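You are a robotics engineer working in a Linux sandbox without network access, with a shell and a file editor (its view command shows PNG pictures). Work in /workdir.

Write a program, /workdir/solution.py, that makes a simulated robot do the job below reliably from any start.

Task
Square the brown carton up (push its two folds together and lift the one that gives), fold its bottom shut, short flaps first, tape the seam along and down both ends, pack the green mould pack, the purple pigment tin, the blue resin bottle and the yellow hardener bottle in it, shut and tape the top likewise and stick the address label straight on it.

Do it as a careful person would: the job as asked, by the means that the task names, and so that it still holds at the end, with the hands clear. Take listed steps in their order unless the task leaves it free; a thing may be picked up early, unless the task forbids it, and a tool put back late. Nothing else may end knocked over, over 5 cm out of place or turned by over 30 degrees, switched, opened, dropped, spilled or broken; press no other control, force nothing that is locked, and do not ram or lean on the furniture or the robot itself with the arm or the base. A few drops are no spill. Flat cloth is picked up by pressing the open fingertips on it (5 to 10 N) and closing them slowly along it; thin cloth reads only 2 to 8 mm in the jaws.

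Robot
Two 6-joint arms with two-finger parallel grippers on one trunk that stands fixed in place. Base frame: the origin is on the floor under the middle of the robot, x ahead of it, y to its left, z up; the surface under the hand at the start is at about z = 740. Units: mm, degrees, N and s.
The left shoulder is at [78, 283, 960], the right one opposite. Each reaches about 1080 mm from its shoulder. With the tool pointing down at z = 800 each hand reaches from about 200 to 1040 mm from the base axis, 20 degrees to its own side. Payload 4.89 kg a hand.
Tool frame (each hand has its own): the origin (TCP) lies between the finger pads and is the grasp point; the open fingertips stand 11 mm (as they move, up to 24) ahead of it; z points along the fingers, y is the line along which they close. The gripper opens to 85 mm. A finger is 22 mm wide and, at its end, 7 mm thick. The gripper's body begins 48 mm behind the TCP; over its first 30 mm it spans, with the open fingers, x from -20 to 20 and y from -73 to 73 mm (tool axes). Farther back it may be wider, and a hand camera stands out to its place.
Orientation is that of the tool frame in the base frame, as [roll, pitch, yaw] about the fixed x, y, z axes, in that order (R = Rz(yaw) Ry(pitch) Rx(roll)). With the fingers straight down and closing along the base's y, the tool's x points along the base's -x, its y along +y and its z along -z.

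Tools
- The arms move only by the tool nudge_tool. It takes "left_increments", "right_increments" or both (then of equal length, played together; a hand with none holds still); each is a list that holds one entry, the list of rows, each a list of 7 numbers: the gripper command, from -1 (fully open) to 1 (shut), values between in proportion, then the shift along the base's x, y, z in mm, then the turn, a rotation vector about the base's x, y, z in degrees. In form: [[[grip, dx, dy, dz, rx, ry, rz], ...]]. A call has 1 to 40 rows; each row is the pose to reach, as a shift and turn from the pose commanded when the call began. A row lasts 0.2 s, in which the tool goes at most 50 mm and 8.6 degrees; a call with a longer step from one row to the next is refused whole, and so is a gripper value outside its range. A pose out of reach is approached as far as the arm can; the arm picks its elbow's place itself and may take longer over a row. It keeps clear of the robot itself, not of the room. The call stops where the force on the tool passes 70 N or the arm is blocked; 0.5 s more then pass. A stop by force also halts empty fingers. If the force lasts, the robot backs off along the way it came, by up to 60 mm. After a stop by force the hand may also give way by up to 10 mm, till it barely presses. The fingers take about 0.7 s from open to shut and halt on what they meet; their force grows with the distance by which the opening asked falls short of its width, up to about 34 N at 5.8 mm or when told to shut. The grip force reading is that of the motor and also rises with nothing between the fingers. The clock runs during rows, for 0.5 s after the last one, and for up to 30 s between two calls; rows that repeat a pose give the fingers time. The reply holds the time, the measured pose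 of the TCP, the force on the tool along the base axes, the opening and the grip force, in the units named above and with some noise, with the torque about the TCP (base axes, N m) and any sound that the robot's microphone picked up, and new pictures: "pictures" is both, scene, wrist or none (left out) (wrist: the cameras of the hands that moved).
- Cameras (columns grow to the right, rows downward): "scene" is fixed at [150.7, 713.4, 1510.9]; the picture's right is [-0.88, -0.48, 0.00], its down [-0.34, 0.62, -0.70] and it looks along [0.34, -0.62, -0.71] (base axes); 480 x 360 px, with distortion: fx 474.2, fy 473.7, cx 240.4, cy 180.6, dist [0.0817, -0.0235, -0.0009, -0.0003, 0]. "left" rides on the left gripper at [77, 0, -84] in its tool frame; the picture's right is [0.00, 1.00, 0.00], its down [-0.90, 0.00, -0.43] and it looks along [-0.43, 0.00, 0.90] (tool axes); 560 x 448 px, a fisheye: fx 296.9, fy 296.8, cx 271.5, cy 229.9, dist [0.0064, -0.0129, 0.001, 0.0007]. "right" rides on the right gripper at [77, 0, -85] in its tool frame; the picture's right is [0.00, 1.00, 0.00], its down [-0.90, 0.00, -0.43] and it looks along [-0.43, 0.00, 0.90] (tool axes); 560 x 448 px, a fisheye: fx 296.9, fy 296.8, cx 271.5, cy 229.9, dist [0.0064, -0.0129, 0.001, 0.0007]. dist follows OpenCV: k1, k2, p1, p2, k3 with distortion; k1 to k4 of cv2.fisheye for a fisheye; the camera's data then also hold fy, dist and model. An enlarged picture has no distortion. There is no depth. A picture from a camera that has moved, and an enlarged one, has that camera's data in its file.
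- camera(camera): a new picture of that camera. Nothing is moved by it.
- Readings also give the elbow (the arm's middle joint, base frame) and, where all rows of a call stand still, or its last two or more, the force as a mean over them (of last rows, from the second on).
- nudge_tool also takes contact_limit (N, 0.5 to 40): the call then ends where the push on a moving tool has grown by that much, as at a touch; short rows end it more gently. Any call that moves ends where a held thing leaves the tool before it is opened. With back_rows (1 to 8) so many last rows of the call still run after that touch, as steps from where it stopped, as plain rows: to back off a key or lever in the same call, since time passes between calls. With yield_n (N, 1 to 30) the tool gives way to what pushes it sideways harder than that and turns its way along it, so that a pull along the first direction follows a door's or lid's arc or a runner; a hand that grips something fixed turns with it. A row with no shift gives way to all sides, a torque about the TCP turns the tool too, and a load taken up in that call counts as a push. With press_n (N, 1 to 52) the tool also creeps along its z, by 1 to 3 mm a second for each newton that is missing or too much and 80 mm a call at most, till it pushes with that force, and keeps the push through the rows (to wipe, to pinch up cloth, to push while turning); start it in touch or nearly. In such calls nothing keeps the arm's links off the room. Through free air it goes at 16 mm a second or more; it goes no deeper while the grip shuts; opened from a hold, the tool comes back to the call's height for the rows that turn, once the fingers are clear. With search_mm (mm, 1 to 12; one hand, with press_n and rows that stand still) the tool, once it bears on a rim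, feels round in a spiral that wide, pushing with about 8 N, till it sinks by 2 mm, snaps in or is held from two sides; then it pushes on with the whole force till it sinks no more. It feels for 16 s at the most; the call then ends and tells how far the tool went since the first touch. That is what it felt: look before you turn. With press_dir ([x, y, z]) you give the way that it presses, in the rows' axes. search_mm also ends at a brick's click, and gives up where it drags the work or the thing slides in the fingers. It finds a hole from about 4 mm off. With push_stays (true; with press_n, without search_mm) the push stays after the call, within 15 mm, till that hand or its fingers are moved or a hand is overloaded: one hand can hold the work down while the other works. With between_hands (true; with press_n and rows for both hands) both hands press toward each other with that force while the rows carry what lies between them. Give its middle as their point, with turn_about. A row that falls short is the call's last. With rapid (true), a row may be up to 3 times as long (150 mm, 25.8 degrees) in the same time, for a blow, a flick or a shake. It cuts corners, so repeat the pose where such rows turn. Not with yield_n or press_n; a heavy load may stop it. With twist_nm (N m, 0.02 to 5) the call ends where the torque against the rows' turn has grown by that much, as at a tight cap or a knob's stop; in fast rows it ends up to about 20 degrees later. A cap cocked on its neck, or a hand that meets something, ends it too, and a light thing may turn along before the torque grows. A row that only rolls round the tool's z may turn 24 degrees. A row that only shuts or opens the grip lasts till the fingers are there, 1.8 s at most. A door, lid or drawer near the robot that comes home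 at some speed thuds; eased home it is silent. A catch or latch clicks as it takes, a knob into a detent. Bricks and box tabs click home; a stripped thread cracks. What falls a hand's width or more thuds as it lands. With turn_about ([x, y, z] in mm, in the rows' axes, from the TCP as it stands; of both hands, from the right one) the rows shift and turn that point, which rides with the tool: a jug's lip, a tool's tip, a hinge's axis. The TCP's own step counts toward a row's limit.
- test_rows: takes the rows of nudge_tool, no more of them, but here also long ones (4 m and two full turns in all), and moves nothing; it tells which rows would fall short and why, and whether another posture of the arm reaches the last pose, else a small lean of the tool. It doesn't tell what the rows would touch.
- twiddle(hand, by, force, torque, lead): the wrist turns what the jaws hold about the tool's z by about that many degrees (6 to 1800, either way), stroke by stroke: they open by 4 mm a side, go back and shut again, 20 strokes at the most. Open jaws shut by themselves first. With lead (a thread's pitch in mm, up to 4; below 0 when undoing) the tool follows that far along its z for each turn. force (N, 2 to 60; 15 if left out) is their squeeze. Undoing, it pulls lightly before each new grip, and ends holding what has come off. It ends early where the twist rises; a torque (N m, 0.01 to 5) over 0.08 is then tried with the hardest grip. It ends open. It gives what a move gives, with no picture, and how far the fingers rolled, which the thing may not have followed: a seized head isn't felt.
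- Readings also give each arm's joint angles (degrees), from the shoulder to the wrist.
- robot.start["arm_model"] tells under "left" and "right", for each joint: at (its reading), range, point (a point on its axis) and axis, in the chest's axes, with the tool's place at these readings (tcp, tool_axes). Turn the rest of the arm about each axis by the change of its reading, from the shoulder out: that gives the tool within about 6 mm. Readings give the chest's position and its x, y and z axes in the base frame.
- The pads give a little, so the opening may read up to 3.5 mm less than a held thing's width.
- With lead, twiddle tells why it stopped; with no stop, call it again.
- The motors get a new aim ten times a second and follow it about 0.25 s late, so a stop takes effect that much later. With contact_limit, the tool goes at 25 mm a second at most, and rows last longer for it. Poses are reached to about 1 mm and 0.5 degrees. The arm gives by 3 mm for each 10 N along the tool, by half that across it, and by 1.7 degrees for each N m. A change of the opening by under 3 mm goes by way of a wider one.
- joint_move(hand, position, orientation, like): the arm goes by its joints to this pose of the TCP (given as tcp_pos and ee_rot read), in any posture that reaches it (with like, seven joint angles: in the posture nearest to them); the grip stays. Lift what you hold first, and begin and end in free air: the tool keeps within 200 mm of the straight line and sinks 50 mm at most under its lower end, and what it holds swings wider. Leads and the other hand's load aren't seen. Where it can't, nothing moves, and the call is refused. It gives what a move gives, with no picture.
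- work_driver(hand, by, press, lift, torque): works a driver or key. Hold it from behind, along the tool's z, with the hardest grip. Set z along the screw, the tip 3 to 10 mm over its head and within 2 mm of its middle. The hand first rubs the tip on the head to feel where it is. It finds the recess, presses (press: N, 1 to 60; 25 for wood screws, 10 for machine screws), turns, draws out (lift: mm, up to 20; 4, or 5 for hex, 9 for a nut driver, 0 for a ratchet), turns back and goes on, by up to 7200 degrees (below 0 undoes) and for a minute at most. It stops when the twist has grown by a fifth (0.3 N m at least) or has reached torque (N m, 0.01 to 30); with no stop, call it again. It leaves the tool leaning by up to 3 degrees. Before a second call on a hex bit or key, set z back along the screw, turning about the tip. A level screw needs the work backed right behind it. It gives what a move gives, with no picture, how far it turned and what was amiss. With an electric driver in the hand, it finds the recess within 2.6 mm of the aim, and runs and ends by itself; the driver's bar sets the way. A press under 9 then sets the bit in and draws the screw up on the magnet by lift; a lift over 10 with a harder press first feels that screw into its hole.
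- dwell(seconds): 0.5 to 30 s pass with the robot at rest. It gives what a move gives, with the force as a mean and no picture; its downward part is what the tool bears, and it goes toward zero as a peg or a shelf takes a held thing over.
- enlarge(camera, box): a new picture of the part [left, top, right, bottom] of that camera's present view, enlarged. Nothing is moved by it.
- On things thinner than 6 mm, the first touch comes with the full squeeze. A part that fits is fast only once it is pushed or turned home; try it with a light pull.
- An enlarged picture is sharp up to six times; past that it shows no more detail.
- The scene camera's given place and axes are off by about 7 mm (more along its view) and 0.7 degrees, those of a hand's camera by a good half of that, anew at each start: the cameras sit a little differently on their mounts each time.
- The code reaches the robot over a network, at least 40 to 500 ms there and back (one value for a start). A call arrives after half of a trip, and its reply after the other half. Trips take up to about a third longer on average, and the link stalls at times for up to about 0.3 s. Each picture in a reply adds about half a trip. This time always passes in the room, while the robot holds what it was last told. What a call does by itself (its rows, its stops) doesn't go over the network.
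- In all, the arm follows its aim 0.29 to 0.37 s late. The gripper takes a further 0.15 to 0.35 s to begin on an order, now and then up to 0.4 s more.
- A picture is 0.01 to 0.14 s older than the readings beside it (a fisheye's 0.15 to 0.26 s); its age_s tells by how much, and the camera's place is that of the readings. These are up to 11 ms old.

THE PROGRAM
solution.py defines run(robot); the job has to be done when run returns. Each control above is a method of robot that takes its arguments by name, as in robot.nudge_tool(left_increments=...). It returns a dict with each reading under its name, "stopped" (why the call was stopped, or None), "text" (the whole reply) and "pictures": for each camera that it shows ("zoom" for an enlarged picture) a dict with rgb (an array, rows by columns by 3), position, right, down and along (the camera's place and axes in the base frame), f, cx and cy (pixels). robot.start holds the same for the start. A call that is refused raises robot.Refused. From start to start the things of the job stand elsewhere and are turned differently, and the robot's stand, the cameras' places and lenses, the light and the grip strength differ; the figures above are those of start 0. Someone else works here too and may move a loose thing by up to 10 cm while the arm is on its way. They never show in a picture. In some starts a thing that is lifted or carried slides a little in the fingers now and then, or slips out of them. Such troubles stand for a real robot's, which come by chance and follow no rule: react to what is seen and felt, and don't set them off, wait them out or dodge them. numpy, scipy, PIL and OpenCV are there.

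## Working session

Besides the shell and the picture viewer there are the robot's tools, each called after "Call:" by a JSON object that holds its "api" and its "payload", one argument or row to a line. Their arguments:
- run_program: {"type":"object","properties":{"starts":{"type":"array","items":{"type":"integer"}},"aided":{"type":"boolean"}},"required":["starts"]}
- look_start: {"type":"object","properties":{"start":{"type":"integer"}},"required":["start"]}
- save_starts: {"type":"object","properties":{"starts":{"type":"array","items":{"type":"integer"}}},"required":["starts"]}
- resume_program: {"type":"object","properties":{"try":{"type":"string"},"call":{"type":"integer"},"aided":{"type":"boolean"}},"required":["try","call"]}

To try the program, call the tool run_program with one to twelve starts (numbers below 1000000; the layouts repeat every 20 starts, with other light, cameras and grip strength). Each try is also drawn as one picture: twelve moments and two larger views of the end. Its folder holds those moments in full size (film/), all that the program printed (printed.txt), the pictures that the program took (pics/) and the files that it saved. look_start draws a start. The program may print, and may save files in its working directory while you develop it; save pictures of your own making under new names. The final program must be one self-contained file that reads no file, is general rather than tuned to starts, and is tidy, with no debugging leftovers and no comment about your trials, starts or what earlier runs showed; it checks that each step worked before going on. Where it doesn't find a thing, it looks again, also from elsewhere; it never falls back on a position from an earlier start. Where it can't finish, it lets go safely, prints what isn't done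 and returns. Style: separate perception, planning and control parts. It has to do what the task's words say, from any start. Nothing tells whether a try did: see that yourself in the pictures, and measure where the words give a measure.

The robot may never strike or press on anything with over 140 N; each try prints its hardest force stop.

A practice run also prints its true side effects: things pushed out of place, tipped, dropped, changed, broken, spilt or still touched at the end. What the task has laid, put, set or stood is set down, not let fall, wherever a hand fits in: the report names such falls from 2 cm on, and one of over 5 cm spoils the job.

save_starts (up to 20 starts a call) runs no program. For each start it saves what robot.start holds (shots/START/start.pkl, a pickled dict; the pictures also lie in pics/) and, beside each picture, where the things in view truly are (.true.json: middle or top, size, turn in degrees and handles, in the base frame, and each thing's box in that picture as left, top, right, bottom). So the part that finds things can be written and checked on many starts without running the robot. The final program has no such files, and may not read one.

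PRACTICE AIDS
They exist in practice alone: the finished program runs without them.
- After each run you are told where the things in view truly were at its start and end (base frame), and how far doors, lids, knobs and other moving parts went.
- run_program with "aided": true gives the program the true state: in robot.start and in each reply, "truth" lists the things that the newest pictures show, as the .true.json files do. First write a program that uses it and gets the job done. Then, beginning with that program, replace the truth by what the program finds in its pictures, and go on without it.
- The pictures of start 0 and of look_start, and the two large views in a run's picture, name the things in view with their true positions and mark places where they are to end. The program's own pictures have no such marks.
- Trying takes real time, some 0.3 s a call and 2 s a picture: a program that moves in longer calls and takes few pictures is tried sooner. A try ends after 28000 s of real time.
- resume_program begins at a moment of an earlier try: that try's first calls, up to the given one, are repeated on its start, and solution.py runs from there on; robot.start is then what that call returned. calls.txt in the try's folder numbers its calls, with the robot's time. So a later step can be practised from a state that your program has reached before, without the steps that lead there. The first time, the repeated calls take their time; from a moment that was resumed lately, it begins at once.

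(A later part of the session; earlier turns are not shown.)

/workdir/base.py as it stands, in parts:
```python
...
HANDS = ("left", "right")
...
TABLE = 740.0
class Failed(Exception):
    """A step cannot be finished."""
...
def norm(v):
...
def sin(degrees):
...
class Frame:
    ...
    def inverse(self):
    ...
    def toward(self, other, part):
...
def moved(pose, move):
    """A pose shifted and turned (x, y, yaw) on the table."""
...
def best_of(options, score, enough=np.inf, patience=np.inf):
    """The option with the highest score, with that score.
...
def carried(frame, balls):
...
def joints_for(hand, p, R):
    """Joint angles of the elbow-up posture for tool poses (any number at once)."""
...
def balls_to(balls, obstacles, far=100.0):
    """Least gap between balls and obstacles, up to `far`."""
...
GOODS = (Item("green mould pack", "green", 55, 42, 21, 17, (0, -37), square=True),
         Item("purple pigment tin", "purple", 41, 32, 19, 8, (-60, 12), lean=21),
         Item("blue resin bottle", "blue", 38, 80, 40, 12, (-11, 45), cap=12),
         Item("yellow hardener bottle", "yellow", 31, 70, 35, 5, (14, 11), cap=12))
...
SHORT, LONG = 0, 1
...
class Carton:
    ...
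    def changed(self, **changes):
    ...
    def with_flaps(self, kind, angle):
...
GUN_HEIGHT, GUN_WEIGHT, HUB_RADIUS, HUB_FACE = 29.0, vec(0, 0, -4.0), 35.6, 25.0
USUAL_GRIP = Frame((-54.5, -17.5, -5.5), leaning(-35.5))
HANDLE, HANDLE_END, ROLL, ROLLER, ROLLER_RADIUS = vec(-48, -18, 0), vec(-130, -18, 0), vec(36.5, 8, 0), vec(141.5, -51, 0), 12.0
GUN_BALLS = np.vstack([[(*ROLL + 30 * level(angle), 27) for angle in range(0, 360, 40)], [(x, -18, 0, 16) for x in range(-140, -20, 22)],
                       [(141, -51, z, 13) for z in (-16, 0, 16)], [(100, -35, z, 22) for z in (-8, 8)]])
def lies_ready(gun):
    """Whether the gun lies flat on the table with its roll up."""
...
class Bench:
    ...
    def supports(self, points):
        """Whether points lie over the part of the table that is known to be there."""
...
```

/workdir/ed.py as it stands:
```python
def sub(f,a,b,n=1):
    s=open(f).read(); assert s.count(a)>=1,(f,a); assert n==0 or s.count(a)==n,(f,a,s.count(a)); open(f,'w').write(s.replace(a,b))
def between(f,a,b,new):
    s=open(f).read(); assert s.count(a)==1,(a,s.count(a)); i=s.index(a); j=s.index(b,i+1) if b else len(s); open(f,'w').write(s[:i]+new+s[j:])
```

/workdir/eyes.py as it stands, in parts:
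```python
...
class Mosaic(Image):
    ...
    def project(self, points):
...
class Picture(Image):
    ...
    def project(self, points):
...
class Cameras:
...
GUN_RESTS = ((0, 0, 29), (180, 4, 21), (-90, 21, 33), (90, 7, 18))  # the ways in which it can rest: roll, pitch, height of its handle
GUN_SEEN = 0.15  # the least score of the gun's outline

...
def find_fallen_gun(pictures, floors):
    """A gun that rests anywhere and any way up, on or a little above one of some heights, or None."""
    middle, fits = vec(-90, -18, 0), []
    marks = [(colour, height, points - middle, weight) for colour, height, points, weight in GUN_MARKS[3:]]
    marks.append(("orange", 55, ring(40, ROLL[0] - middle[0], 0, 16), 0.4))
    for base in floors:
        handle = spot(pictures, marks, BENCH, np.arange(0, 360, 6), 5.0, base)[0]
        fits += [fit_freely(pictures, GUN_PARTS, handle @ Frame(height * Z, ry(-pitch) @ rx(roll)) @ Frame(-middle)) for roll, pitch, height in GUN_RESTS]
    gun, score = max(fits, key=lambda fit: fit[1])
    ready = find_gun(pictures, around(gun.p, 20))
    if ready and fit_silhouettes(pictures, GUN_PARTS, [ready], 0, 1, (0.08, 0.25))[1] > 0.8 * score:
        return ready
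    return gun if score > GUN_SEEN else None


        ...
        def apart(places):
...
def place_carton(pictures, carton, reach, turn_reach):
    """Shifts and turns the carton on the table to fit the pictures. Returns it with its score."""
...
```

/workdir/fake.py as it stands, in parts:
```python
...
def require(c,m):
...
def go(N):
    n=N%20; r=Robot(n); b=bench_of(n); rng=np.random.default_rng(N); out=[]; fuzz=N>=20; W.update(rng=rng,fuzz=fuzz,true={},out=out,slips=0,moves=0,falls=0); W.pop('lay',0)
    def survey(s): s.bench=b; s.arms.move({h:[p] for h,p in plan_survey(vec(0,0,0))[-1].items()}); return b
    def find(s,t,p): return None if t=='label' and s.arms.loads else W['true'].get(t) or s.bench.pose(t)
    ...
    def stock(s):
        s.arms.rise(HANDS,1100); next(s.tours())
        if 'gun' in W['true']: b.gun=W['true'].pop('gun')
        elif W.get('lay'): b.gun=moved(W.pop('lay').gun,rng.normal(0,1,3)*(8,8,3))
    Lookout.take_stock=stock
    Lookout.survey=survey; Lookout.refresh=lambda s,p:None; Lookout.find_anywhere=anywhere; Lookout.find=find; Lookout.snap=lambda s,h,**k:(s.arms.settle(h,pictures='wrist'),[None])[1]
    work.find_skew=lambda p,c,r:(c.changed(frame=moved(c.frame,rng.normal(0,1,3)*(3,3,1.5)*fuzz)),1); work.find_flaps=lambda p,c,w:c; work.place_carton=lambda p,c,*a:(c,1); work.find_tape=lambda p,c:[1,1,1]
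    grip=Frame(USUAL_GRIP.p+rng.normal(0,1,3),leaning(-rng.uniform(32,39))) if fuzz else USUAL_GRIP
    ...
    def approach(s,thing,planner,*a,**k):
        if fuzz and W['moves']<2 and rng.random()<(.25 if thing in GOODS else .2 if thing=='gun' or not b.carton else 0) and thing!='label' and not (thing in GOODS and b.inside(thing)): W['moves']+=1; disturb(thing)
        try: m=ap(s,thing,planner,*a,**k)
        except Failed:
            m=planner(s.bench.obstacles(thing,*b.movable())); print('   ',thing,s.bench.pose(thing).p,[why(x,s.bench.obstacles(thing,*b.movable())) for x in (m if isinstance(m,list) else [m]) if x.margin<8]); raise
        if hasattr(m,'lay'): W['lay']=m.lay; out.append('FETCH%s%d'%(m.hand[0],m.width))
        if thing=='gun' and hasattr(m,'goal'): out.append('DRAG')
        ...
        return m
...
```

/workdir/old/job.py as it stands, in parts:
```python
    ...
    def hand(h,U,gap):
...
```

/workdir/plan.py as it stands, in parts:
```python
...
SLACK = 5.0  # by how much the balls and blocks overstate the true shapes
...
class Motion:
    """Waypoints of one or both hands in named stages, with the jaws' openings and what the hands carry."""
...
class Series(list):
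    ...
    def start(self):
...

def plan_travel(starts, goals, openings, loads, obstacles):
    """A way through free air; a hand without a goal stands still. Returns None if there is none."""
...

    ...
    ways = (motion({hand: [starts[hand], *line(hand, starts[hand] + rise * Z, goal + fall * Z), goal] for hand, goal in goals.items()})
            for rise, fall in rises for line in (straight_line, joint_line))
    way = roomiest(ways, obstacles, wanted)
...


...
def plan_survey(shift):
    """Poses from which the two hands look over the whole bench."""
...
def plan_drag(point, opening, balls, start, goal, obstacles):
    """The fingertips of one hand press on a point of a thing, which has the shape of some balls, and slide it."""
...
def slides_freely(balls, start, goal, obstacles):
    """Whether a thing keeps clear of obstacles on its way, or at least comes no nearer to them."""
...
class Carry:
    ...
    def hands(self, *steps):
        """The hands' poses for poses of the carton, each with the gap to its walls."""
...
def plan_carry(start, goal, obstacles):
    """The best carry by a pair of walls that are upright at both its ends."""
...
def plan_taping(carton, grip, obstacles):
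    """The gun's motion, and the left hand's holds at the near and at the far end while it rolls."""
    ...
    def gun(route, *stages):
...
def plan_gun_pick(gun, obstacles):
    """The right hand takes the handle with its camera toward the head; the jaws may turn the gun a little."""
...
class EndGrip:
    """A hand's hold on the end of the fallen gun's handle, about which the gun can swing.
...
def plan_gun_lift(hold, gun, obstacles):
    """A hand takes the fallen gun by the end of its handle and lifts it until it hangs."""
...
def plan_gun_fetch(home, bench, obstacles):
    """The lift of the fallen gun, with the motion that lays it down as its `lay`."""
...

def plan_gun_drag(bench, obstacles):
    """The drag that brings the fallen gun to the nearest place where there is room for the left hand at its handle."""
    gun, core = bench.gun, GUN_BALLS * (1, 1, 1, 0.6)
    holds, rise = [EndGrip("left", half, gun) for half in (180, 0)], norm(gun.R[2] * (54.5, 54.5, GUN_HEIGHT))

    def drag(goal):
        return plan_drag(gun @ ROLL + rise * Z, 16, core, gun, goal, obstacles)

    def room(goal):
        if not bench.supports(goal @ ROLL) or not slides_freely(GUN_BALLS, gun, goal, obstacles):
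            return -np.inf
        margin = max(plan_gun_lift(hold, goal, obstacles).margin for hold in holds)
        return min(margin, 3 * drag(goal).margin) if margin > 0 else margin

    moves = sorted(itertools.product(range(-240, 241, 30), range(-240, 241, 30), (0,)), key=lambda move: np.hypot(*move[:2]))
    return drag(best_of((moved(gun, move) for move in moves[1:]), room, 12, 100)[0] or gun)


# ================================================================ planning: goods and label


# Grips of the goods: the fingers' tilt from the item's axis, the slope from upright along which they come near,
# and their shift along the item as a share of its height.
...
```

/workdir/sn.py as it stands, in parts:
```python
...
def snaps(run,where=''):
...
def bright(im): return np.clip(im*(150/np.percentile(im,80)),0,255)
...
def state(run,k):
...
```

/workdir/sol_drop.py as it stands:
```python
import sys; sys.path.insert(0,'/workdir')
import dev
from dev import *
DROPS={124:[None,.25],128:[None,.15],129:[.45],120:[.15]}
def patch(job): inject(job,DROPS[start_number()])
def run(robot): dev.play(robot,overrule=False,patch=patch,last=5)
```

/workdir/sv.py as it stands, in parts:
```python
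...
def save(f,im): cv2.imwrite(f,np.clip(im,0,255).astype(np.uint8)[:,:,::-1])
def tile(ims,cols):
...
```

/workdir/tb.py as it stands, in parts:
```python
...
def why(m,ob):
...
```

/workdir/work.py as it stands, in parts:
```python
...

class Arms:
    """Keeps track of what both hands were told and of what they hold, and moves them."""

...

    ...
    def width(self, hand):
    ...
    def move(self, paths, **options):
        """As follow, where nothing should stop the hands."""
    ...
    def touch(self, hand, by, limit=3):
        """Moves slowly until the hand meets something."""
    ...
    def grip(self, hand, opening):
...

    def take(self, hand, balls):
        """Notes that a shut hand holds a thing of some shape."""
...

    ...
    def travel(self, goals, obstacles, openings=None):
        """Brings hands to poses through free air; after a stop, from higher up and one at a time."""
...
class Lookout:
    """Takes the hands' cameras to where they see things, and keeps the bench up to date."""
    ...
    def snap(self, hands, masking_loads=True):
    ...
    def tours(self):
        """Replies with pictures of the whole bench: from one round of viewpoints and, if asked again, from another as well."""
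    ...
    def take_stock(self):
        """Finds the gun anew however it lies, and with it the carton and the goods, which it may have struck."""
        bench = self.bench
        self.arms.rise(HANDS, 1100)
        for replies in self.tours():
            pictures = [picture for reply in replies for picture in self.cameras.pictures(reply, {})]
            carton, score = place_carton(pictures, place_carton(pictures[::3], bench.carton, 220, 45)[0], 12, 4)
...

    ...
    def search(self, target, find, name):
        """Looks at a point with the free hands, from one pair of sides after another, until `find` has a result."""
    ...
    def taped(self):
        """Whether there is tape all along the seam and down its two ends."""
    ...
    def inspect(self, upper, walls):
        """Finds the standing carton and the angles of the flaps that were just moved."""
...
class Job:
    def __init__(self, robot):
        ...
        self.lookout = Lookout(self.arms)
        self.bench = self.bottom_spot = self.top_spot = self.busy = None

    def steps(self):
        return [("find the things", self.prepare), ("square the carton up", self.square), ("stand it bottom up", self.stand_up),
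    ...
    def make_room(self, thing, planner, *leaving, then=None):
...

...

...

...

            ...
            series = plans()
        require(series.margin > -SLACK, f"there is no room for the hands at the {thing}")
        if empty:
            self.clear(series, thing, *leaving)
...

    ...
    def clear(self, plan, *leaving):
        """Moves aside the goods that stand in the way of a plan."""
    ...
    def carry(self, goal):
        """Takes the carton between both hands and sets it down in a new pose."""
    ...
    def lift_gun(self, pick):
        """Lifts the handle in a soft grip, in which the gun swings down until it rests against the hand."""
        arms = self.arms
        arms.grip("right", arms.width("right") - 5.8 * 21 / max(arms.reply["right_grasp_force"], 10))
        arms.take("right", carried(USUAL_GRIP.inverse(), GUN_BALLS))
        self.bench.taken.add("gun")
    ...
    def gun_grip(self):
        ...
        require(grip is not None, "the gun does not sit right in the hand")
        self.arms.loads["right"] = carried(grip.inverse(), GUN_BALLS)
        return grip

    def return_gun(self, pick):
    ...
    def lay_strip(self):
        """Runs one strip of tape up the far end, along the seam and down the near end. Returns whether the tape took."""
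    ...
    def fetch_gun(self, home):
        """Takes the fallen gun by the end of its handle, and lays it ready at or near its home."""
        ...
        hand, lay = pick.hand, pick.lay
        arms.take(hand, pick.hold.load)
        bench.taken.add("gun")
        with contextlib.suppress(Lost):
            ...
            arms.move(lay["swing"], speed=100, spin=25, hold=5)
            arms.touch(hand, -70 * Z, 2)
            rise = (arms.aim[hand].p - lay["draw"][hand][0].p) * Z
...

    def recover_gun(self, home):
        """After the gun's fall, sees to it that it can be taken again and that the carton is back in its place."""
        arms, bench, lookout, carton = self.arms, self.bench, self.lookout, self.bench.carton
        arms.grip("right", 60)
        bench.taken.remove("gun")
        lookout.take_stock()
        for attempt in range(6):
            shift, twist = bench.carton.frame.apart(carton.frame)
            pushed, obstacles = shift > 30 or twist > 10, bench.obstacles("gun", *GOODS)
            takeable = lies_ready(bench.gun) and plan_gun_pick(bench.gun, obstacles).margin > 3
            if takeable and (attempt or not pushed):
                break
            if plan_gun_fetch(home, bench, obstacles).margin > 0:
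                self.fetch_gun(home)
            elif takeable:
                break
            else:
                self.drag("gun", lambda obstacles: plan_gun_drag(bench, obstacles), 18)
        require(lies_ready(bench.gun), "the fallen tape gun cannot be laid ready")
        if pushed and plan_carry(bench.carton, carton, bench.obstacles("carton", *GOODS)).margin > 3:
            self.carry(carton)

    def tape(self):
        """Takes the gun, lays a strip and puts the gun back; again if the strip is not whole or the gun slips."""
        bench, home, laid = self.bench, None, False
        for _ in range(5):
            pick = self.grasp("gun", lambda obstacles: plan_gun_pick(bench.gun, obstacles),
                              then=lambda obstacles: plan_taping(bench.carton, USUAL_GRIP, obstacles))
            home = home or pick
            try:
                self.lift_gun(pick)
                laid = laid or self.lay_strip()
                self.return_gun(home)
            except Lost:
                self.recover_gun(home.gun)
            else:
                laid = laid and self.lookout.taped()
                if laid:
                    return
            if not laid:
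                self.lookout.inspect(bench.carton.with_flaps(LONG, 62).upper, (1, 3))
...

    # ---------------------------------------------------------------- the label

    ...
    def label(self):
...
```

```bash
cd /workdir && cat tb.py | sed -n '/def why/,$p'; cat > t8.py <<'EOF'
import os; os.environ['DROP']='1'
import fake,sys,work,plan,pickle,io,contextlib
from work import *
from tb import why
pt=plan.plan_trip
def trip(*a):
    try: return pt(*a)
    except Failed:
        starts,goals,openings,loads,obstacles,_=a
        pickle.dump(a,open(f'v/trip{N}.pkl','wb'))
        print(N,'starts',{h:(p.p.round(),joints_for(h,p.p,p.R).round()) for h,p in starts.items()},'\n  goals',{h:(p.p.round(),joints_for(h,p.p,p.R).round()) for h,p in goals.items()},list(loads),file=sys.stderr)
        for nm,P in (('first',starts),('last',{**starts,**goals})):
            m=Motion(openings,loads,way={h:[P[h]] for h in HANDS}); print('  ',nm,why(m,obstacles),file=sys.stderr)
        raise
work.plan_trip=trip
for N in map(int,sys.argv[1:]):
    with contextlib.redirect_stdout(io.StringIO()): fake.go(N)
EOF
export OMP_NUM_THREADS=1; (python3 t8.py 29 51 48 2>o2.txt & python3 t8.py 71 74 2>&1; wait; cat o2.txt) | sed 's/array//g; s/  */ /g' | cut -c1-330
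```

```text
def why(m,ob):
    o=[]
    for h,s in m.sweeps.items():
        body=s.links(3)[:,:sum(LINK_BALLS[3:])+5]; lim=np.minimum(s.q-JOINT_LOW,JOINT_HIGH-s.q); k=np.unravel_index(lim.argmin(),lim.shape)
        o.append('%s lim%.0f(j%d@%d/%d) self%.0f fore%.0f trunk%.0f table%.0f'%(h[0],5*lim.min(),k[1],k[0],len(lim),2*(ball_gap(s.links(0,3),s.links(6)).min()-24),ball_gap(s.links(4,5),s.links(8)).min()-10,s.gaps([TRUNK]).min(),(body[...,2]-body[...,3]).min()-750))
    if len(m.sweeps)==2: o.append('mutual%.0f'%ball_gap(*[s.balls for s in m.sweeps.values()]).min())
    d=[b.distance(m.balls[:,:3])-m.balls[:,3] for b in ob]; k=int(np.argmin([x.min() for x in d]))
    o.append('ob %.0f %s ball %s'%(d[k].min(),(2*ob[k].half).round() if hasattr(ob[k],'half') else 'clutter',m.balls[d[k].argmin()].round()))
    return ' | '.join(o)
71 starts {'left': (([ 450., 480., 1100.]), ([-29., -16., 110., 94., 90., -29.])), 'right': (([ 743., -88., 1190.]), ([ 16., 43., 22., 66., 90., 169.]))} 
 goals {'right': (([ 464., 218., 1151.]), ([47., 39., 37., 75., 90., -9.]))} ['right']
 first l lim168(j1@0/1) self445 fore96 trunk60 table398 | r lim14(j5@0/1) self495 fore114 trunk60 table460 | mutual400 | ob 73 [197. 137. 167.] ball [706. -88. 907. 13.]
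 last l lim168(j1@0/1) self445 fore96 trunk60 table398 | r lim123(j2@0/1) self492 fore110 trunk60 table449 | mutual148 | ob 74 [197. 137. 167.] ball [413. 141. 968. 27.]
74 starts {'left': (([ 579., -167., 1110.]), ([ 39., 43., 36., 78., 90., -137.])), 'right': (([ 450., -480., 1100.]), ([-29., -16., 110., 94., 90., -29.]))} 
 goals {'left': (([ 609., 479., 1151.]), ([ -20., 6., 83., 88., 90., -157.]))} ['left']
 first l lim119(j2@0/1) self491 fore119 trunk60 table408 | r lim168(j1@0/1) self445 fore96 trunk60 table398 | mutual217 | ob 12 [94. 94. 62.] ball [ 565. -201. 827. 13.]
 last l lim74(j5@0/1) self490 fore119 trunk60 table449 | r lim168(j1@0/1) self445 fore96 trunk60 table398 | mutual424 | ob 73 [ 14. 424. 330.] ball [694. 513. 882. 13.]
29 starts {'left': (([ 150., 860., 1100.]), ([-96., -8., 104., 96., 90., -96.])), 'right': (([ 454., -604., 1110.]), ([-43., -11., 104., 94., 90., 125.]))} 
 goals {'right': (([ 510., 225., 1151.]), ([ 45., 47., 22., 69., 90., -135.]))} ['right']
 first l lim208(j1@0/1) self468 fore112 trunk60 table398 | r lim197(j1@0/1) self462 fore104 trunk60 table408 | mutual499 | ob 174 [41. 41. 32.] ball [ 154. -319. 960. 52.]
 last l lim208(j1@0/1) self468 fore112 trunk60 table398 | r lim50(j2@0/1) self494 fore119 trunk60 table441 | mutual210 | ob 31 [197. 137. 167.] ball [424. 192. 882. 13.]
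51 starts {'left': (([ 450., 480., 1100.]), ([-29., -16., 110., 94., 90., -29.])), 'right': (([ 521., -312., 1111.]), ([ -3., -5., 99., 94., 90., -83.]))} 
 goals {'right': (([ 464., 218., 1151.]), ([47., 39., 37., 75., 90., -9.]))} ['right']
 first l lim168(j1@0/1) self445 fore96 trunk60 table398 | r lim225(j1@0/1) self480 fore102 trunk60 table409 | mutual383 | ob 81 [41. 41. 32.] ball [ 555. -215. 845. 13.]
 last l lim168(j1@0/1) self445 fore96 trunk60 table398 | r lim123(j2@0/1) self492 fore110 trunk60 table449 | mutual148 | ob 74 [197. 137. 167.] ball [413. 141. 968. 27.]
48 starts {'left': (([ 520., 260., 1250.]), ([ 3., -1., 75., 74., 90., 3.])), 'right': (([ 338., 347., 1100.]), ([ 63., 38., 49., 101., 97., -154.]))} 
 goals {'left': (([ 412., 256., 1151.]), ([ -0., -21., 107., 89., 83., -2.])), 'right': (([ 412., -256., 1151.]), ([ -0., -21., 107., 89., 83., -2.]))} []
 first l lim244(j1@0/1) self492 fore119 trunk60 table548 | r lim87(j0@0/1) self491 fore109 trunk60 table395 | mutual46 | ob 111 [ 700. 2000. 540.] ball [ 364. 324. 1089. 6.]
 last l lim144(j1@0/1) self458 fore129 trunk60 table448 | r lim144(j1@0/1) self458 fore129 trunk60 table448 | mutual386 | ob 123 [ 700. 2000. 540.] ball [ 419. -288. 1135. 6.]
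```

```bash
cd /workdir && cat > t8.py <<'EOF'
from t3 import *
from tb import why
import eyes
run='063_start129'; b,J=state(run,4); home=b.gun; ns=[n for r,n in snaps(run,'take_stock')][:6]
pics=[p for n in ns for p in snap(run,n)['pics']]
b.gun=find_fallen_gun(pics,(TABLE,909)); b.carton=place_carton(pics,place_carton(pics[::3],b.carton,220,45)[0],12,4)[0]; O=b.obstacles('gun',*GOODS)
print(b.gun@HANDLE_END,b.gun@ROLL,b.gun@ROLLER,b.label.p)
for h in HANDS:
    for half in (180,0):
        hold=EndGrip(h,half,b.gun); m=plan_gun_lift(hold,b.gun,O); m2=plan_gun_lift(hold,b.gun,b.obstacles('gun','carton',*GOODS)); print(h,half,'%.0f %.0f'%(m.margin,m2.margin),why(m,O)[-70:])
g=b.gun
for y in range(120,-61,-30):
    print(y,*['%s%4.0f'%(' ' if slides_freely(GUN_BALLS,g,moved(g,(x,y,0)),O) else 'X',max(plan_gun_lift(EndGrip('left',half,g),moved(g,(x,y,0)),O).margin for half in(0,180))) for x in range(60,-121,-30)])
pics.sort(key=lambda p:norm(p.project(g.p)-(272,200)))
save('v/a.png',tile([bright(p.rgb).astype(np.uint8) for p in pics[:2]],2))
ff=eyes.fit_freely; L=[]
def f2(*a): r=ff(*a); L.append(r[1]); return r
eyes.fit_freely=f2
for run in ('063_start128','063_start124','063_start120','063_start129'):
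    ns=[n for r,n in snaps(run,'take_stock')]
    for k in range(0,min(len(ns),12),6):
        L.clear(); g=find_fallen_gun([p for n in ns[k:k+6] for p in snap(run,n)['pics']],(TABLE,909)); print(run,np.round(L,2),g and g.p)
EOF
OMP_NUM_THREADS=1 python3 t8.py; grep -n "def fit_silhouettes" -A38 eyes.py
```

```text
[ 542.61 -115.37  751.26] [628.06  29.   767.21] [613.58 148.5  763.08] [ 561.46 -176.99  740.  ]
left 180 -4 1 runk60 table65 | ob -4 [140.  72.  74.] ball [ 586. -119.  808.   19.]
left 0 -4 1 runk60 table65 | ob -4 [140.  72.  74.] ball [ 586. -119.  808.   19.]
right 180 1 1 trunk60 table57 | ob 1 [140.  72.  74.] ball [ 567. -132.  760.    6.]
right 0 1 1 trunk60 table41 | ob 1 [140.  72.  74.] ball [ 567. -132.  760.    6.]
120 X  13 X  14 X  15 X  15 X  16 X  17 X  18
90 X  16 X  16 X  27 X  27 X  27 X  30 X  44
60 X  15 X  15 X  19 X  33 X  32 X  15 X  15
30 X   8 X   7 X  11 X  18 X  18 X  18 X  19
0 X -15 X -10    -4 X   3 X   6 X  12 X  30
-30 X -35 X -30   -17 X -14 X -10 X  12 X  21
-60 X -22 X -29 X -12 X -14 X  -8 X  10 X  22
063_start128 [0.13 0.12 0.16 0.13 0.07 0.05 0.06 0.08] [ 556.72 -136.12  790.45]
063_start128 [0.13 0.13 0.17 0.13 0.06 0.07 0.07 0.06] [ 540.85 -151.69  766.45]
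063_start124 [0.32 0.33 0.36 0.25 0.07 0.08 0.07 0.07] [421.96 117.04 794.45]
063_start120 [0.3  0.18 0.26 0.2  0.07 0.07 0.08 0.06] [352.33 264.9  777.  ]
063_start129 [0.21 0.35 0.19 0.19 0.04 0.04 0.05 0.04] [607.24  -1.78 763.28]
063_start129 [0.19 0.35 0.2  0.19 0.05 0.05 0.04 0.05] [603.33 -30.95 761.28]
307:def fit_silhouettes(pictures, parts, poses, reach, step, depths):
308-    """The best of some poses, each shifted by up to `reach`, and its score."""
309-    shifts = lattice(reach, step, 0, 1)
310-    scores = np.array([match_silhouettes(pictures, parts, pose, shifts, depths) for pose in poses])
311-    pose, shift = np.unravel_index(scores.argmax(), scores.shape)
312-    return poses[pose] + shifts[shift], float(scores.max())
313-
314-
315-def fit_freely(pictures, parts, pose):
316-    """A pose shifted and turned in all directions until its parts' outlines fit, and its score."""
317-    cube = vec(*itertools.product((0, -1, 1), repeat=3))
318-    for step, depths in ((8, (0.2, 0.5)), (4, (0.15, 0.4)), (2, (0.08, 0.25))):
319-        for _ in range(6):
320-            poses = [pose @ Frame(R=turn(step * axis)) for axis in (0 * X, X, -X, Y / 2, -Y / 2, Z / 2, -Z / 2)]
321-            scores = np.array([match_silhouettes(pictures, parts, option, step * cube, depths) for option in poses])
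322-            turned, shifted = np.unravel_index(scores.argmax(), scores.shape)
323-            pose = poses[turned] + step * cube[shifted]
324-            if not turned and not shifted:
325-                break
326-    return pose, float(scores.max())
327-
328-
329-class Cameras:
330-    """Turns replies into pictures, with what was learnt about each hand's camera."""
331-
332-    def __init__(self):
333-        self.mounts, self.wood = {hand: Frame() for hand in HANDS}, {hand: vec(120, 100, 75) for hand in HANDS}
334-
335-    def pictures(self, reply, loads):
336-        parts = np.vstack([Sweep(hand, [tool_pose(reply, hand)], min(reply[hand + "_opening"], 85), loads.get(hand)).balls[0] for hand in HANDS])
337-        pictures = [Picture(hand, reply["pictures"][hand], self.mounts[hand], self.wood[hand]) for hand in HANDS if hand in reply["pictures"]]
338-        for picture in pictures:
339-            picture.hide(parts)
340-        return pictures
341-
342-    def learn(self, replies):
343-        """Calibrates from replies that show the bench, and returns their pictures."""
344-        pictures = [picture for reply in replies for picture in self.pictures(reply, {})]
345-        self.mounts = calibrate(pictures)
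```

View /workdir/v/a.png

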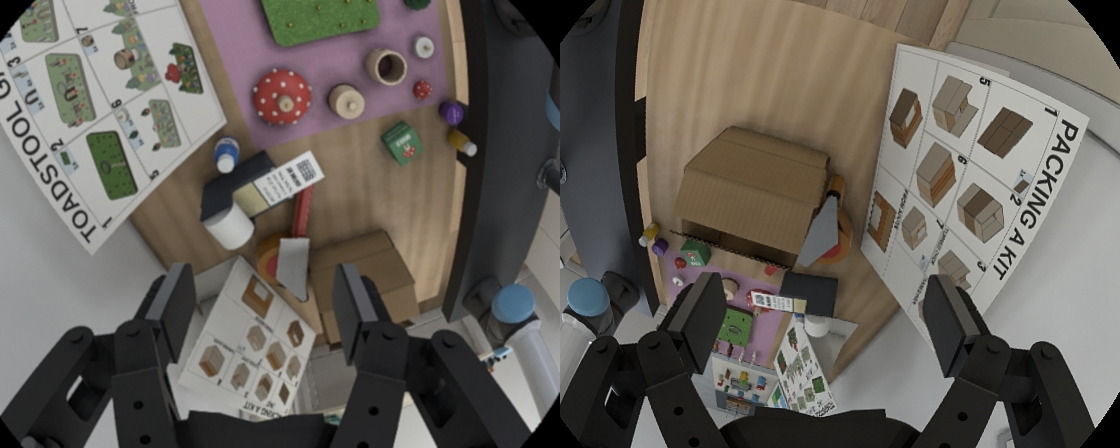

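```bash
cd /workdir && cat > e1.py <<'EOF'
from ed import *
sub('eyes.py','GUN_SEEN = 0.15  # the least score of the gun\'s outline','GUN_SEEN, GUN_FOUND = 0.15, 0.22  # the least scores of its outline where it is expected, and elsewhere')
sub('eyes.py','return gun if score > GUN_SEEN else None','return gun if score > GUN_FOUND else None')
sub('plan.py','''def plan_travel(starts''','''def bowed_line(hand, start, end):
    """A line that is drawn in toward the robot."""
    return [start.toward(end, part) - 220 * sin(180 * part) * X for part in np.linspace(0, 1, 13)]


def plan_travel(starts''')
sub('plan.py','''            for rise, fall in rises for line in (straight_line, joint_line))''','''            for lines in ((straight_line, joint_line), (bowed_line,)) for rise, fall in rises for line in lines)''')
between('plan.py','def plan_gun_drag(bench','# ================================================================ planning: goods','''def plan_gun_drag(bench, obstacles):
    """The drag that brings the fallen gun to the nearest place where there is room for the left hand at its handle."""
    gun, core = bench.gun, GUN_BALLS * (1, 1, 1, 0.5)
    holds, rise = [EndGrip("left", half, gun) for half in (180, 0)], norm(gun.R[2] * (54.5, 54.5, GUN_HEIGHT))

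    def drag(goal):
        return plan_drag(gun @ ROLL + rise * Z, 16, core, gun, goal, obstacles)

    def room(goal):
        if not bench.supports(goal @ ROLL) or balls_to(carried(goal, core), obstacles) < 2:
            return -np.inf
        margin = max(plan_gun_lift(hold, goal, obstacles).margin for hold in holds)
        return min(margin, 3 * drag(goal).margin) if margin > 0 else margin

    moves = sorted(itertools.product(range(-240, 241, 30), range(-240, 241, 30), (0,)), key=lambda move: np.hypot(*move[:2]))
    goal, margin = best_of((moved(gun, move) for move in moves[1:]), room, 12, 100)
    motion = drag(goal or gun)
    motion.margin = margin
    return motion


''')
sub('work.py','''class Arms:
''','''class Cramped(Failed):
    """There is no room for the hands."""


class Arms:
''')
sub('work.py','''        require(series.margin > -SLACK, f"there is no room for the hands at the {thing}")
''','''        if series.margin <= -SLACK:
            raise Cramped(f"there is no room for the hands at the {thing}")
''')
sub('work.py','''    def take(self, hand, balls):''','''    def soften(self, hand, force=21):
        """Eases the squeeze of a shut hand."""
        self.grip(hand, self.width(hand) - 5.8 * force / max(self.reply[hand + "_grasp_force"], 10))

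    def take(self, hand, balls):''')
sub('work.py','''        arms.grip("right", arms.width("right") - 5.8 * 21 / max(arms.reply["right_grasp_force"], 10))
''','''        arms.soften("right")
''')
sub('work.py','''        arms.take(hand, pick.hold.load)
''','''        arms.soften(hand)
        arms.take(hand, pick.hold.load)
''')
sub('work.py','arms.touch(hand, -70 * Z, 2)','arms.touch(hand, -120 * Z, 2)')
sub('work.py','''        self.arms.rise(HANDS, 1100)
        for replies in self.tours():
            pictures = [picture''','''        self.arms.rise(HANDS, 1000)
        self.arms.travel(plan_survey(0 * X)[0], bench.obstacles())
        for replies in self.tours():
            pictures = [picture''')
sub('work.py','''self.bench = self.bottom_spot = self.top_spot = self.busy = None
''','''self.bench = self.bottom_spot = self.top_spot = self.busy = None
        self.grip = USUAL_GRIP
''')
sub('work.py','''        self.arms.loads["right"] = carried(grip.inverse(), GUN_BALLS)
''','''        self.arms.loads["right"], self.grip = carried(grip.inverse(), GUN_BALLS), grip
''')
between('work.py','    def recover_gun(self, home):','    # ---------------------------------------------------------------- the label','''    def recover_gun(self, home):
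        """After the gun's fall, sees to it that it can be taken again and that the carton is back in its place."""
        arms, bench, lookout, carton = self.arms, self.bench, self.lookout, self.bench.carton
        arms.grip("right", 60)
        bench.taken.remove("gun")
        lookout.take_stock()
        for attempt in range(6):
            shift, twist = bench.carton.frame.apart(carton.frame)
            pushed, obstacles = shift > 30 or twist > 10, bench.obstacles("gun", *GOODS)
            takeable = lies_ready(bench.gun) and plan_gun_pick(bench.gun, obstacles).margin > 3
            if takeable and (attempt or not pushed):
                break
            fetchable = plan_gun_fetch(home, bench, obstacles).margin > 0
            if takeable and not fetchable:
                break
            if not fetchable and plan_gun_drag(bench, obstacles).margin > 0:
                self.drag("gun", lambda obstacles: plan_gun_drag(bench, obstacles), 18)
            else:
                self.fetch_gun(home)
        require(lies_ready(bench.gun), "the fallen tape gun cannot be laid ready")
        if pushed and plan_carry(bench.carton, carton, bench.obstacles("carton", *GOODS)).margin > 3:
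            self.carry(carton)

    def grasp_gun(self, home):
        """Shuts the right hand on the gun. If there is no room for that, the gun is first fetched to its home."""
        def grasp():
            return self.grasp("gun", lambda obstacles: plan_gun_pick(self.bench.gun, obstacles),
                              then=lambda obstacles: plan_taping(self.bench.carton, self.grip, obstacles))

        with contextlib.suppress(Cramped):
            return grasp()
        self.fetch_gun(home)
        return grasp()

    def tape(self):
        """Takes the gun, lays a strip and puts the gun back; again if the strip is not whole, room is short or the gun slips."""
        bench, home, laid = self.bench, None, False
        for _ in range(5):
            pick = self.grasp_gun(home.gun if home else bench.gun)
            home = home or pick
            try:
                self.lift_gun(pick)
                with contextlib.suppress(Cramped):
                    laid = laid or self.lay_strip()
                self.return_gun(home)
            except Lost:
                self.recover_gun(home.gun)
            else:
                laid = laid and self.lookout.taped()
                if laid:
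                    return
            if not laid:
                self.lookout.inspect(bench.carton.with_flaps(LONG, 62).upper, (1, 3))
        raise Failed("the tape does not stick all along")

''')
sub('fake.py',"s.arms.rise(HANDS,1100); next","s.arms.rise(HANDS,1000); s.arms.travel(plan_survey(0*X)[0],b.obstacles()); next")
between('fake.py',"        try: m=ap(s,thing","        if hasattr(m,'lay')","""        try: m=ap(s,thing,planner,*a,**k)
        except Cramped: out.append('CRAMPED(%s)'%thing); raise
""")
sub('fake.py',"    work.find_skew=lambda p,c,r:","    work.find_skew=lambda p,c,r:")
sub('fake.py',"Lookout.take_stock=stock","Lookout.take_stock=stock; Lookout.inspect=lambda s,u,w:(setattr(b,'carton',b.carton.changed(upper=u)),s.search(b.carton.frame.p,lambda p:1,'carton'),b.carton.upper[list(w)])[2]")
EOF
python3 e1.py; cat > fz.sh <<'EOF'
cat "$@" | python3 -c "
import sys,re
ok=[]
for l in sys.stdin:
    l=l.strip(); ev=' '.join(re.findall(r'FALL\(\w+|FETCH\w+|DRAG|SHIFT(?:None)?|CRAMPED\S+',l)).replace('FALL(','').replace('FETCH','f')
    if 'FAILED' in l: print(l.split()[0],' '.join(re.findall(r'(?:FALL|MOVED)\((?:flat|over|edge|gun|car)[^)]*\)',l)),ev,l[l.index('FAILED'):][:170])
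    elif l[:1].isdigit(): ok.append(l.split()[0]+(':'+ev if re.search('DRAG|SHIFT|CRAMP',ev) else ''))
    else: print(l[:200])
print(len(ok),'ok;',', '.join(o for o in ok if ':' in o))"
EOF
export OMP_NUM_THREADS=1; (DROP=1 timeout 560 python3 fake.py 21 29 48 51 55 > o1.txt 2>&1 & DROP=1 timeout 560 python3 fake.py 71 74 77 68 27 > o2.txt 2>&1; wait); sh fz.sh o1.txt o2.txt; grep -o "cpu [0-9]*" o1.txt o2.txt | cut -d: -f2 | tr '\n' ' '
```

```text
10 ok; 55:flat SHIFTNone CRAMPED(gun) fl22, 77:over fl22 SHIFT, 68:over DRAG fl22, 27:over DRAG fl22
cpu 23 cpu 30 cpu 30 cpu 26 cpu 24 cpu 27 cpu 37 cpu 13 cpu 14 cpu 31 
```

```bash
cd /workdir && sed -i 's/^DROPS=.*/DROPS={124:[None,.25],128:[.6],129:[.45],120:[.15]}/' sol_drop.py && cp sol_drop.py solution.py; export OMP_NUM_THREADS=1; (DROP=1 nohup nice python3 fake.py $(seq 80 159) > o1.txt 2>&1 &)
```

```text
(no output)
```

Call:
{"api": "run_program", "payload": {
  "starts": [124,128,129,120],
  "aided": true
}}

```text
start 124: the program ran to its end; ended at 568 s after 210 calls; force stops 0; side effects: parcel tape gun on the floor; picture: runs/064_start124/film.png
truly, at the start (base frame, mm): green mould pack middle [390.0, -250.0, 761.0], turned -125.0 degrees; brown carton inside top [398.0, 32.0, 808.0], turned -106.0 degrees; purple pigment tin middle [282.0, -272.0, 756.0], turned 17.0 degrees; blue resin bottle middle [349.0, -330.0, 780.0], turned 19.0 degrees; yellow hardener bottle middle [552.0, -232.0, 775.0], turned -113.0 degrees; address label middle [615.0, -259.0, 815.0], turned -101.0 degrees; carton leaflet middle [726.0, 37.0, 873.0], turned -93.0 degrees; red cottage roof middle [532.0, -388.0, 771.0], turned -90.0 degrees; red tape gun middle [445.0, 231.0, 769.0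], turned -4.0 degrees; upper cottage storey middle [435.0, -358.0, 767.0], turned -110.0 degrees; brown carton left top flap middle [526.0, 28.0, 748.0], turned to 0.0 degrees (shut 90.0, open 0.0); garden leaflet middle [726.0, -588.0, 873.0], turned -90.0 degrees; brown carton left wall middle [449.0, 49.0, 748.0], turned to 2.0 degrees (shut 90.0, open 0.0); brown carton front top flap middle [522.0, -2.0, 742.0], turned to 0.0 degrees (shut 90.0, open 0.0); lower cottage storey middle [357.0, -403.0, 763.0], turned -75.0 degrees; label feeder middle [693.0, -275.0, 808.0], turned -101.0 degrees
truly, at the end (base frame, mm): brown carton middle [489.0, 102.0, 856.0], turned -177.0 degrees; green mould pack middle [490.0, -289.0, 761.0], turned -124.0 degrees; brown carton inside top [492.0, 35.0, 901.0], turned -177.0 degrees; purple pigment tin middle [282.0, -272.0, 756.0], turned 17.0 degrees; blue resin bottle middle [349.0, -330.0, 780.0], turned 19.0 degrees; yellow hardener bottle middle [570.0, -172.0, 775.0], turned 157.0 degrees; address label middle [615.0, -259.0, 815.0], turned -101.0 degrees; upper cottage storey middle [435.0, -358.0, 767.0], turned -110.0 degrees; brown carton front bottom flap middle [490.0, 69.0, 907.0], turned to 90.5 degrees (shut 90.0, open 0.0); red cottage roof middle [532.0, -388.0, 771.0], turned -90.0 degrees; lower cottage storey middle [357.0, -403.0, 763.0], turned -75.0 degrees; brown carton right bottom flap middle [425.0, 30.0, 902.0], turned to 92.7 degrees (shut 90.0, open 0.0); label feeder middle [693.0, -275.0, 808.0], turned -101.0 degrees; red turret top middle [282.0, -343.0, 754.0], turned -90.0 degrees; brown carton back bottom flap middle [487.0, 1.0, 907.0], turned to 90.4 degrees (shut 90.0, open 0.0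); brown carton back wall middle [489.0, -32.0, 856.0], turned to 93.0 degrees (shut 90.0, open 0.0)
truly, parts that move: brown carton left top flap turns from 90 (shut) to 0 (open) degrees: 0 at the start, 0 to 0 on the way, -0 at the end; brown carton left wall turns from 90 (shut) to 0 (open) degrees: 2 at the start, 2 to 134.8 on the way, 87 at the end; brown carton front top flap turns from 90 (shut) to 0 (open) degrees: 0 at the start, -0.2 to 1.1 on the way, 0.3 at the end; brown carton right top flap turns from 90 (shut) to 0 (open) degrees: -0 at the start, -0 to -0 on the way, -0 at the end; brown carton right wall turns from 90 (shut) to 0 (open) degrees: 2 at the start, 2 to 134.8 on the way, 87 at the end; brown carton back top flap turns from 90 (shut) to 0 (open) degrees: 0 at the start, -0.2 to 0.9 on the way, 0.9 at the end; brown carton back wall turns from 90 (shut) to 0 (open) degrees: 178 at the start, 45.2 to 178 on the way, 93 at the end; brown carton right bottom flap turns from 90 (shut) to 0 (open) degrees: -0 at the start, -0 to 154 on the way, 92.7 at the end
FAILED tape its bottom Failed('no picture shows where the tape gun fell')
clock 539.6 calls 208

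start 128: the program ran to its end; ended at 607 s after 247 calls; force stops 0; side effects: none; picture: runs/064_start128/film.png
truly, at the start (base frame, mm): brown carton middle [442.0, 194.0, 742.0], turned -93.0 degrees; green mould pack middle [293.0, -125.0, 761.0], turned -169.0 degrees; brown carton inside top [397.0, 196.0, 808.0], turned -93.0 degrees; purple pigment tin middle [514.0, -128.0, 756.0], turned 120.0 degrees; blue resin bottle middle [622.0, 98.0, 780.0], turned -92.0 degrees; yellow hardener bottle middle [593.0, 40.0, 775.0], turned -61.0 degrees; address label middle [602.0, -93.0, 815.0], turned -90.0 degrees; red tape gun middle [459.0, 393.0, 769.0], turned 3.0 degrees; carton leaflet middle [811.0, 231.0, 873.0], turned -92.0 degrees; upper cottage storey middle [485.0, -208.0, 767.0], turned -110.0 degrees; label feeder middle [682.0, -93.0, 808.0], turned -90.0 degrees; red cottage roof middle [582.0, -238.0, 771.0], turned -90.0 degrees; brown carton left top flap middle [523.0, 220.0, 748.0], turned to 0.0 degrees (shut 90.0, open 0.0); lower cottage storey middle [407.0, -253.0, 763.0], turned -75.0 degrees; brown carton front top flap middle [525.0, 190.0, 742.0], turned to 0.0 degrees (shut 90.0, open 0.0); brown carton left wall middle [443.0, 224.0, 748.0], turned to 2.0 degrees (shut 90.0, open 0.0)
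truly, at the end (base frame, mm): brown carton middle [419.0, 130.0, 856.0], turned -176.0 degrees; green mould pack middle [292.0, -127.0, 761.0], turned -169.0 degrees; brown carton inside top [423.0, 63.0, 901.0], turned -176.0 degrees; purple pigment tin middle [412.0, -208.0, 756.0], turned -177.0 degrees; blue resin bottle middle [677.0, 222.0, 759.0], turned -167.0 degrees; yellow hardener bottle middle [377.0, -189.0, 755.0], turned 159.0 degrees; address label middle [602.0, -93.0, 815.0], turned -90.0 degrees; brown carton front bottom flap middle [421.0, 97.0, 907.0], turned to 90.4 degrees (shut 90.0, open 0.0); brown carton left bottom flap middle [484.0, 69.0, 903.0], turned to 90.9 degrees (shut 90.0, open 0.0); brown carton back bottom flap middle [419.0, 29.0, 907.0], turned to 90.3 degrees (shut 90.0, open 0.0); brown carton right bottom flap middle [357.0, 57.0, 901.0], turned to 94.1 degrees (shut 90.0, open 0.0); brown carton back wall middle [421.0, -4.0, 856.0], turned to 93.0 degrees (shut 90.0, open 0.0); brown carton left wall middle [517.0, 69.0, 856.0], turned to 87.0 degrees (shut 90.0, open 0.0); brown carton right wall middle [323.0, 57.0, 856.0], turned to 87.0 degrees (shut 90.0, open 0.0); brown carton front top flap middle [419.0, 129.0, 773.0], turned to 1.5 degrees (shut 90.0, open 0.0); brown carton left top flap middle [516.0, 69.0, 777.0], turned to 0.6 degrees (shut 90.0, open 0.0)
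truly, parts that move: brown carton left top flap turns from 90 (shut) to 0 (open) degrees: 0 at the start, 0 to 0.6 on the way, 0.6 at the end; brown carton front top flap turns from 90 (shut) to 0 (open) degrees: 0 at the start, -0.1 to 1.5 on the way, 1.5 at the end; brown carton left wall turns from 90 (shut) to 0 (open) degrees: 2 at the start, 2 to 134.9 on the way, 87 at the end; brown carton left bottom flap turns from 90 (shut) to 0 (open) degrees: 0 at the start, 0 to 151.1 on the way, 90.9 at the end; brown carton front bottom flap turns from 90 (shut) to 0 (open) degrees: 0 at the start, -2.1 to 90.4 on the way, 90.4 at the end; light switch rocker turns from -7 (shut) to 7 (open) degrees: 7 at the start, 7 to 7 on the way, 7 at the end; brown carton back top flap turns from 90 (shut) to 0 (open) degrees: 0 at the start, 0 to 1.4 on the way, 0.9 at the end; brown carton back wall turns from 90 (shut) to 0 (open) degrees: 178 at the start, 45.1 to 178 on the way, 93 at the end
ALL DONE
clock 604.4 calls 245

start 129: the program ran to its end; ended at 670 s after 266 calls; force stops 0; side effects: none; picture: runs/064_start129/film.png
truly, at the start (base frame, mm): brown carton middle [401.0, 133.0, 742.0], turned -125.0 degrees; green mould pack middle [342.0, -155.0, 761.0], turned 23.0 degrees; brown carton inside top [364.0, 159.0, 808.0], turned -125.0 degrees; purple pigment tin middle [227.0, -192.0, 756.0], turned -87.0 degrees; blue resin bottle middle [565.0, 61.0, 780.0], turned 60.0 degrees; yellow hardener bottle middle [471.0, -91.0, 775.0], turned -114.0 degrees; address label middle [561.0, -178.0, 815.0], turned -77.0 degrees; label feeder middle [639.0, -160.0, 808.0], turned -77.0 degrees; carton leaflet middle [744.0, 185.0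, 873.0], turned -81.0 degrees; red cottage roof middle [532.0, -288.0, 771.0], turned -90.0 degrees; red tape gun middle [411.0, 333.0, 769.0], turned 0.0 degrees; brown carton left top flap middle [483.0, 112.0, 748.0], turned to 0.0 degrees (shut 90.0, open 0.0); brown carton left wall middle [418.0, 158.0, 748.0], turned to 2.0 degrees (shut 90.0, open 0.0); garden leaflet middle [726.0, -488.0, 873.0], turned -90.0 degrees; brown carton front top flap middle [470.0, 86.0, 742.0], turned to 0.0 degrees (shut 90.0, open 0.0); upper cottage storey middle [435.0, -258.0, 767.0], turned -110.0 degrees
truly, at the end (base frame, mm): brown carton middle [494.0, 153.0, 856.0], turned -179.0 degrees; green mould pack middle [342.0, -155.0, 761.0], turned 23.0 degrees; brown carton inside top [495.0, 86.0, 901.0], turned -179.0 degrees; purple pigment tin middle [227.0, -192.0, 756.0], turned -87.0 degrees; blue resin bottle middle [244.0, 66.0, 780.0], turned 59.0 degrees; yellow hardener bottle middle [471.0, -91.0, 775.0], turned -114.0 degrees; address label middle [561.0, -178.0, 815.0], turned -77.0 degrees; brown carton back bottom flap middle [491.0, 53.0, 907.0], turned to 90.5 degrees (shut 90.0, open 0.0); brown carton front bottom flap middle [495.0, 120.0, 907.0], turned to 90.4 degrees (shut 90.0, open 0.0); brown carton right bottom flap middle [429.0, 84.0, 900.0], turned to 96.1 degrees (shut 90.0, open 0.0); brown carton left bottom flap middle [557.0, 89.0, 902.0], turned to 92.0 degrees (shut 90.0, open 0.0); brown carton back wall middle [491.0, 19.0, 856.0], turned to 92.3 degrees (shut 90.0, open 0.0); brown carton right wall middle [396.0, 85.0, 856.0], turned to 87.7 degrees (shut 90.0, open 0.0); brown carton left wall middle [590.0, 88.0, 856.0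], turned to 87.7 degrees (shut 90.0, open 0.0); carton leaflet middle [745.0, 185.0, 873.0], turned -81.0 degrees; brown carton back top flap middle [491.0, 20.0, 773.0], turned to 1.1 degrees (shut 90.0, open 0.0)
truly, parts that move: brown carton left top flap turns from 90 (shut) to 0 (open) degrees: 0 at the start, 0 to 0 on the way, -0 at the end; brown carton left wall turns from 90 (shut) to 0 (open) degrees: 2 at the start, 2 to 134.8 on the way, 87.7 at the end; brown carton front top flap turns from 90 (shut) to 0 (open) degrees: 0 at the start, -0.4 to 2.7 on the way, -0 at the end; brown carton left bottom flap turns from 90 (shut) to 0 (open) degrees: 0 at the start, 0 to 151.4 on the way, 92 at the end; brown carton front bottom flap turns from 90 (shut) to 0 (open) degrees: 0 at the start, -2 to 90.5 on the way, 90.4 at the end; light switch rocker turns from -7 (shut) to 7 (open) degrees: 7 at the start, 7 to 7 on the way, 7 at the end; brown carton back top flap turns from 90 (shut) to 0 (open) degrees: 0 at the start, -1.4 to 1.3 on the way, 1.1 at the end; brown carton right top flap turns from 90 (shut) to 0 (open) degrees: -0 at the start, -0 to -0 on the way, -0 at the end
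ALL DONE
clock 667.0 calls 264

start 120: the program ran to its end; ended at 615 s after 246 calls; force stops 0; side effects: none; picture: runs/064_start120/film.png
truly, at the start (base frame, mm): brown carton middle [426.0, 125.0, 742.0], turned -96.0 degrees; green mould pack middle [290.0, -169.0, 761.0], turned -87.0 degrees; brown carton inside top [381.0, 129.0, 808.0], turned -96.0 degrees; purple pigment tin middle [265.0, -101.0, 756.0], turned 173.0 degrees; blue resin bottle middle [419.0, -162.0, 780.0], turned -58.0 degrees; yellow hardener bottle middle [590.0, -5.0, 775.0], turned -137.0 degrees; address label middle [568.0, -120.0, 815.0], turned -90.0 degrees; carton leaflet middle [737.0, 196.0, 873.0], turned -88.0 degrees; label feeder middle [648.0, -119.0, 808.0], turned -90.0 degrees; red tape gun middle [464.0, 329.0, 769.0], turned -2.0 degrees; red cottage roof middle [532.0, -288.0, 771.0], turned -90.0 degrees; brown carton left top flap middle [508.0, 147.0, 748.0], turned to 0.0 degrees (shut 90.0, open 0.0); upper cottage storey middle [435.0, -258.0, 767.0], turned -110.0 degrees; brown carton front top flap middle [509.0, 117.0, 742.0], turned to 0.0 degrees (shut 90.0, open 0.0); brown carton left wall middle [429.0, 155.0, 748.0], turned to 2.0 degrees (shut 90.0, open 0.0); brown carton back top flap middle [497.0, -12.0, 750.0], turned to 0.0 degrees (shut 90.0, open 0.0)
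truly, at the end (base frame, mm): brown carton middle [420.0, 131.0, 856.0], turned -178.0 degrees; green mould pack middle [290.0, -169.0, 761.0], turned -87.0 degrees; brown carton inside top [423.0, 64.0, 901.0], turned -178.0 degrees; purple pigment tin middle [523.0, -180.0, 756.0], turned 174.0 degrees; blue resin bottle middle [359.0, -222.0, 780.0], turned 32.0 degrees; yellow hardener bottle middle [609.0, -226.0, 775.0], turned -137.0 degrees; address label middle [568.0, -120.0, 815.0], turned -90.0 degrees; brown carton front bottom flap middle [422.0, 98.0, 907.0], turned to 90.4 degrees (shut 90.0, open 0.0); brown carton back bottom flap middle [418.0, 30.0, 907.0], turned to 90.5 degrees (shut 90.0, open 0.0); brown carton left bottom flap middle [484.0, 68.0, 902.0], turned to 91.7 degrees (shut 90.0, open 0.0); brown carton right bottom flap middle [356.0, 60.0, 898.0], turned to 98.9 degrees (shut 90.0, open 0.0); brown carton back wall middle [420.0, -3.0, 856.0], turned to 93.0 degrees (shut 90.0, open 0.0); brown carton left wall middle [517.0, 68.0, 856.0], turned to 87.0 degrees (shut 90.0, open 0.0); brown carton right wall middle [323.0, 60.0, 856.0], turned to 87.0 degrees (shut 90.0, open 0.0); brown carton front top flap middle [420.0, 131.0, 773.0], turned to 0.8 degrees (shut 90.0, open 0.0); brown carton left top flap middle [517.0, 68.0, 777.0], turned to 0.0 degrees (shut 90.0, open 0.0)
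truly, parts that move: brown carton left top flap turns from 90 (shut) to 0 (open) degrees: 0 at the start, 0 to 0 on the way, 0 at the end; brown carton front top flap turns from 90 (shut) to 0 (open) degrees: 0 at the start, -0.7 to 1.2 on the way, 0.8 at the end; brown carton left wall turns from 90 (shut) to 0 (open) degrees: 2 at the start, 2 to 134.9 on the way, 87 at the end; brown carton back top flap turns from 90 (shut) to 0 (open) degrees: 0 at the start, 0 to 1.4 on the way, 0.8 at the end; brown carton left bottom flap turns from 90 (shut) to 0 (open) degrees: 0 at the start, 0 to 147.7 on the way, 91.7 at the end; light switch rocker turns from -7 (shut) to 7 (open) degrees: 7 at the start, 7 to 7 on the way, 7 at the end; brown carton back wall turns from 90 (shut) to 0 (open) degrees: 178 at the start, 45.1 to 178 on the way, 93 at the end; brown carton back bottom flap turns from 90 (shut) to 0 (open) degrees: 0 at the start, -1.4 to 90.6 on the way, 90.5 at the end
ALL DONE
clock 612.1 calls 244
```

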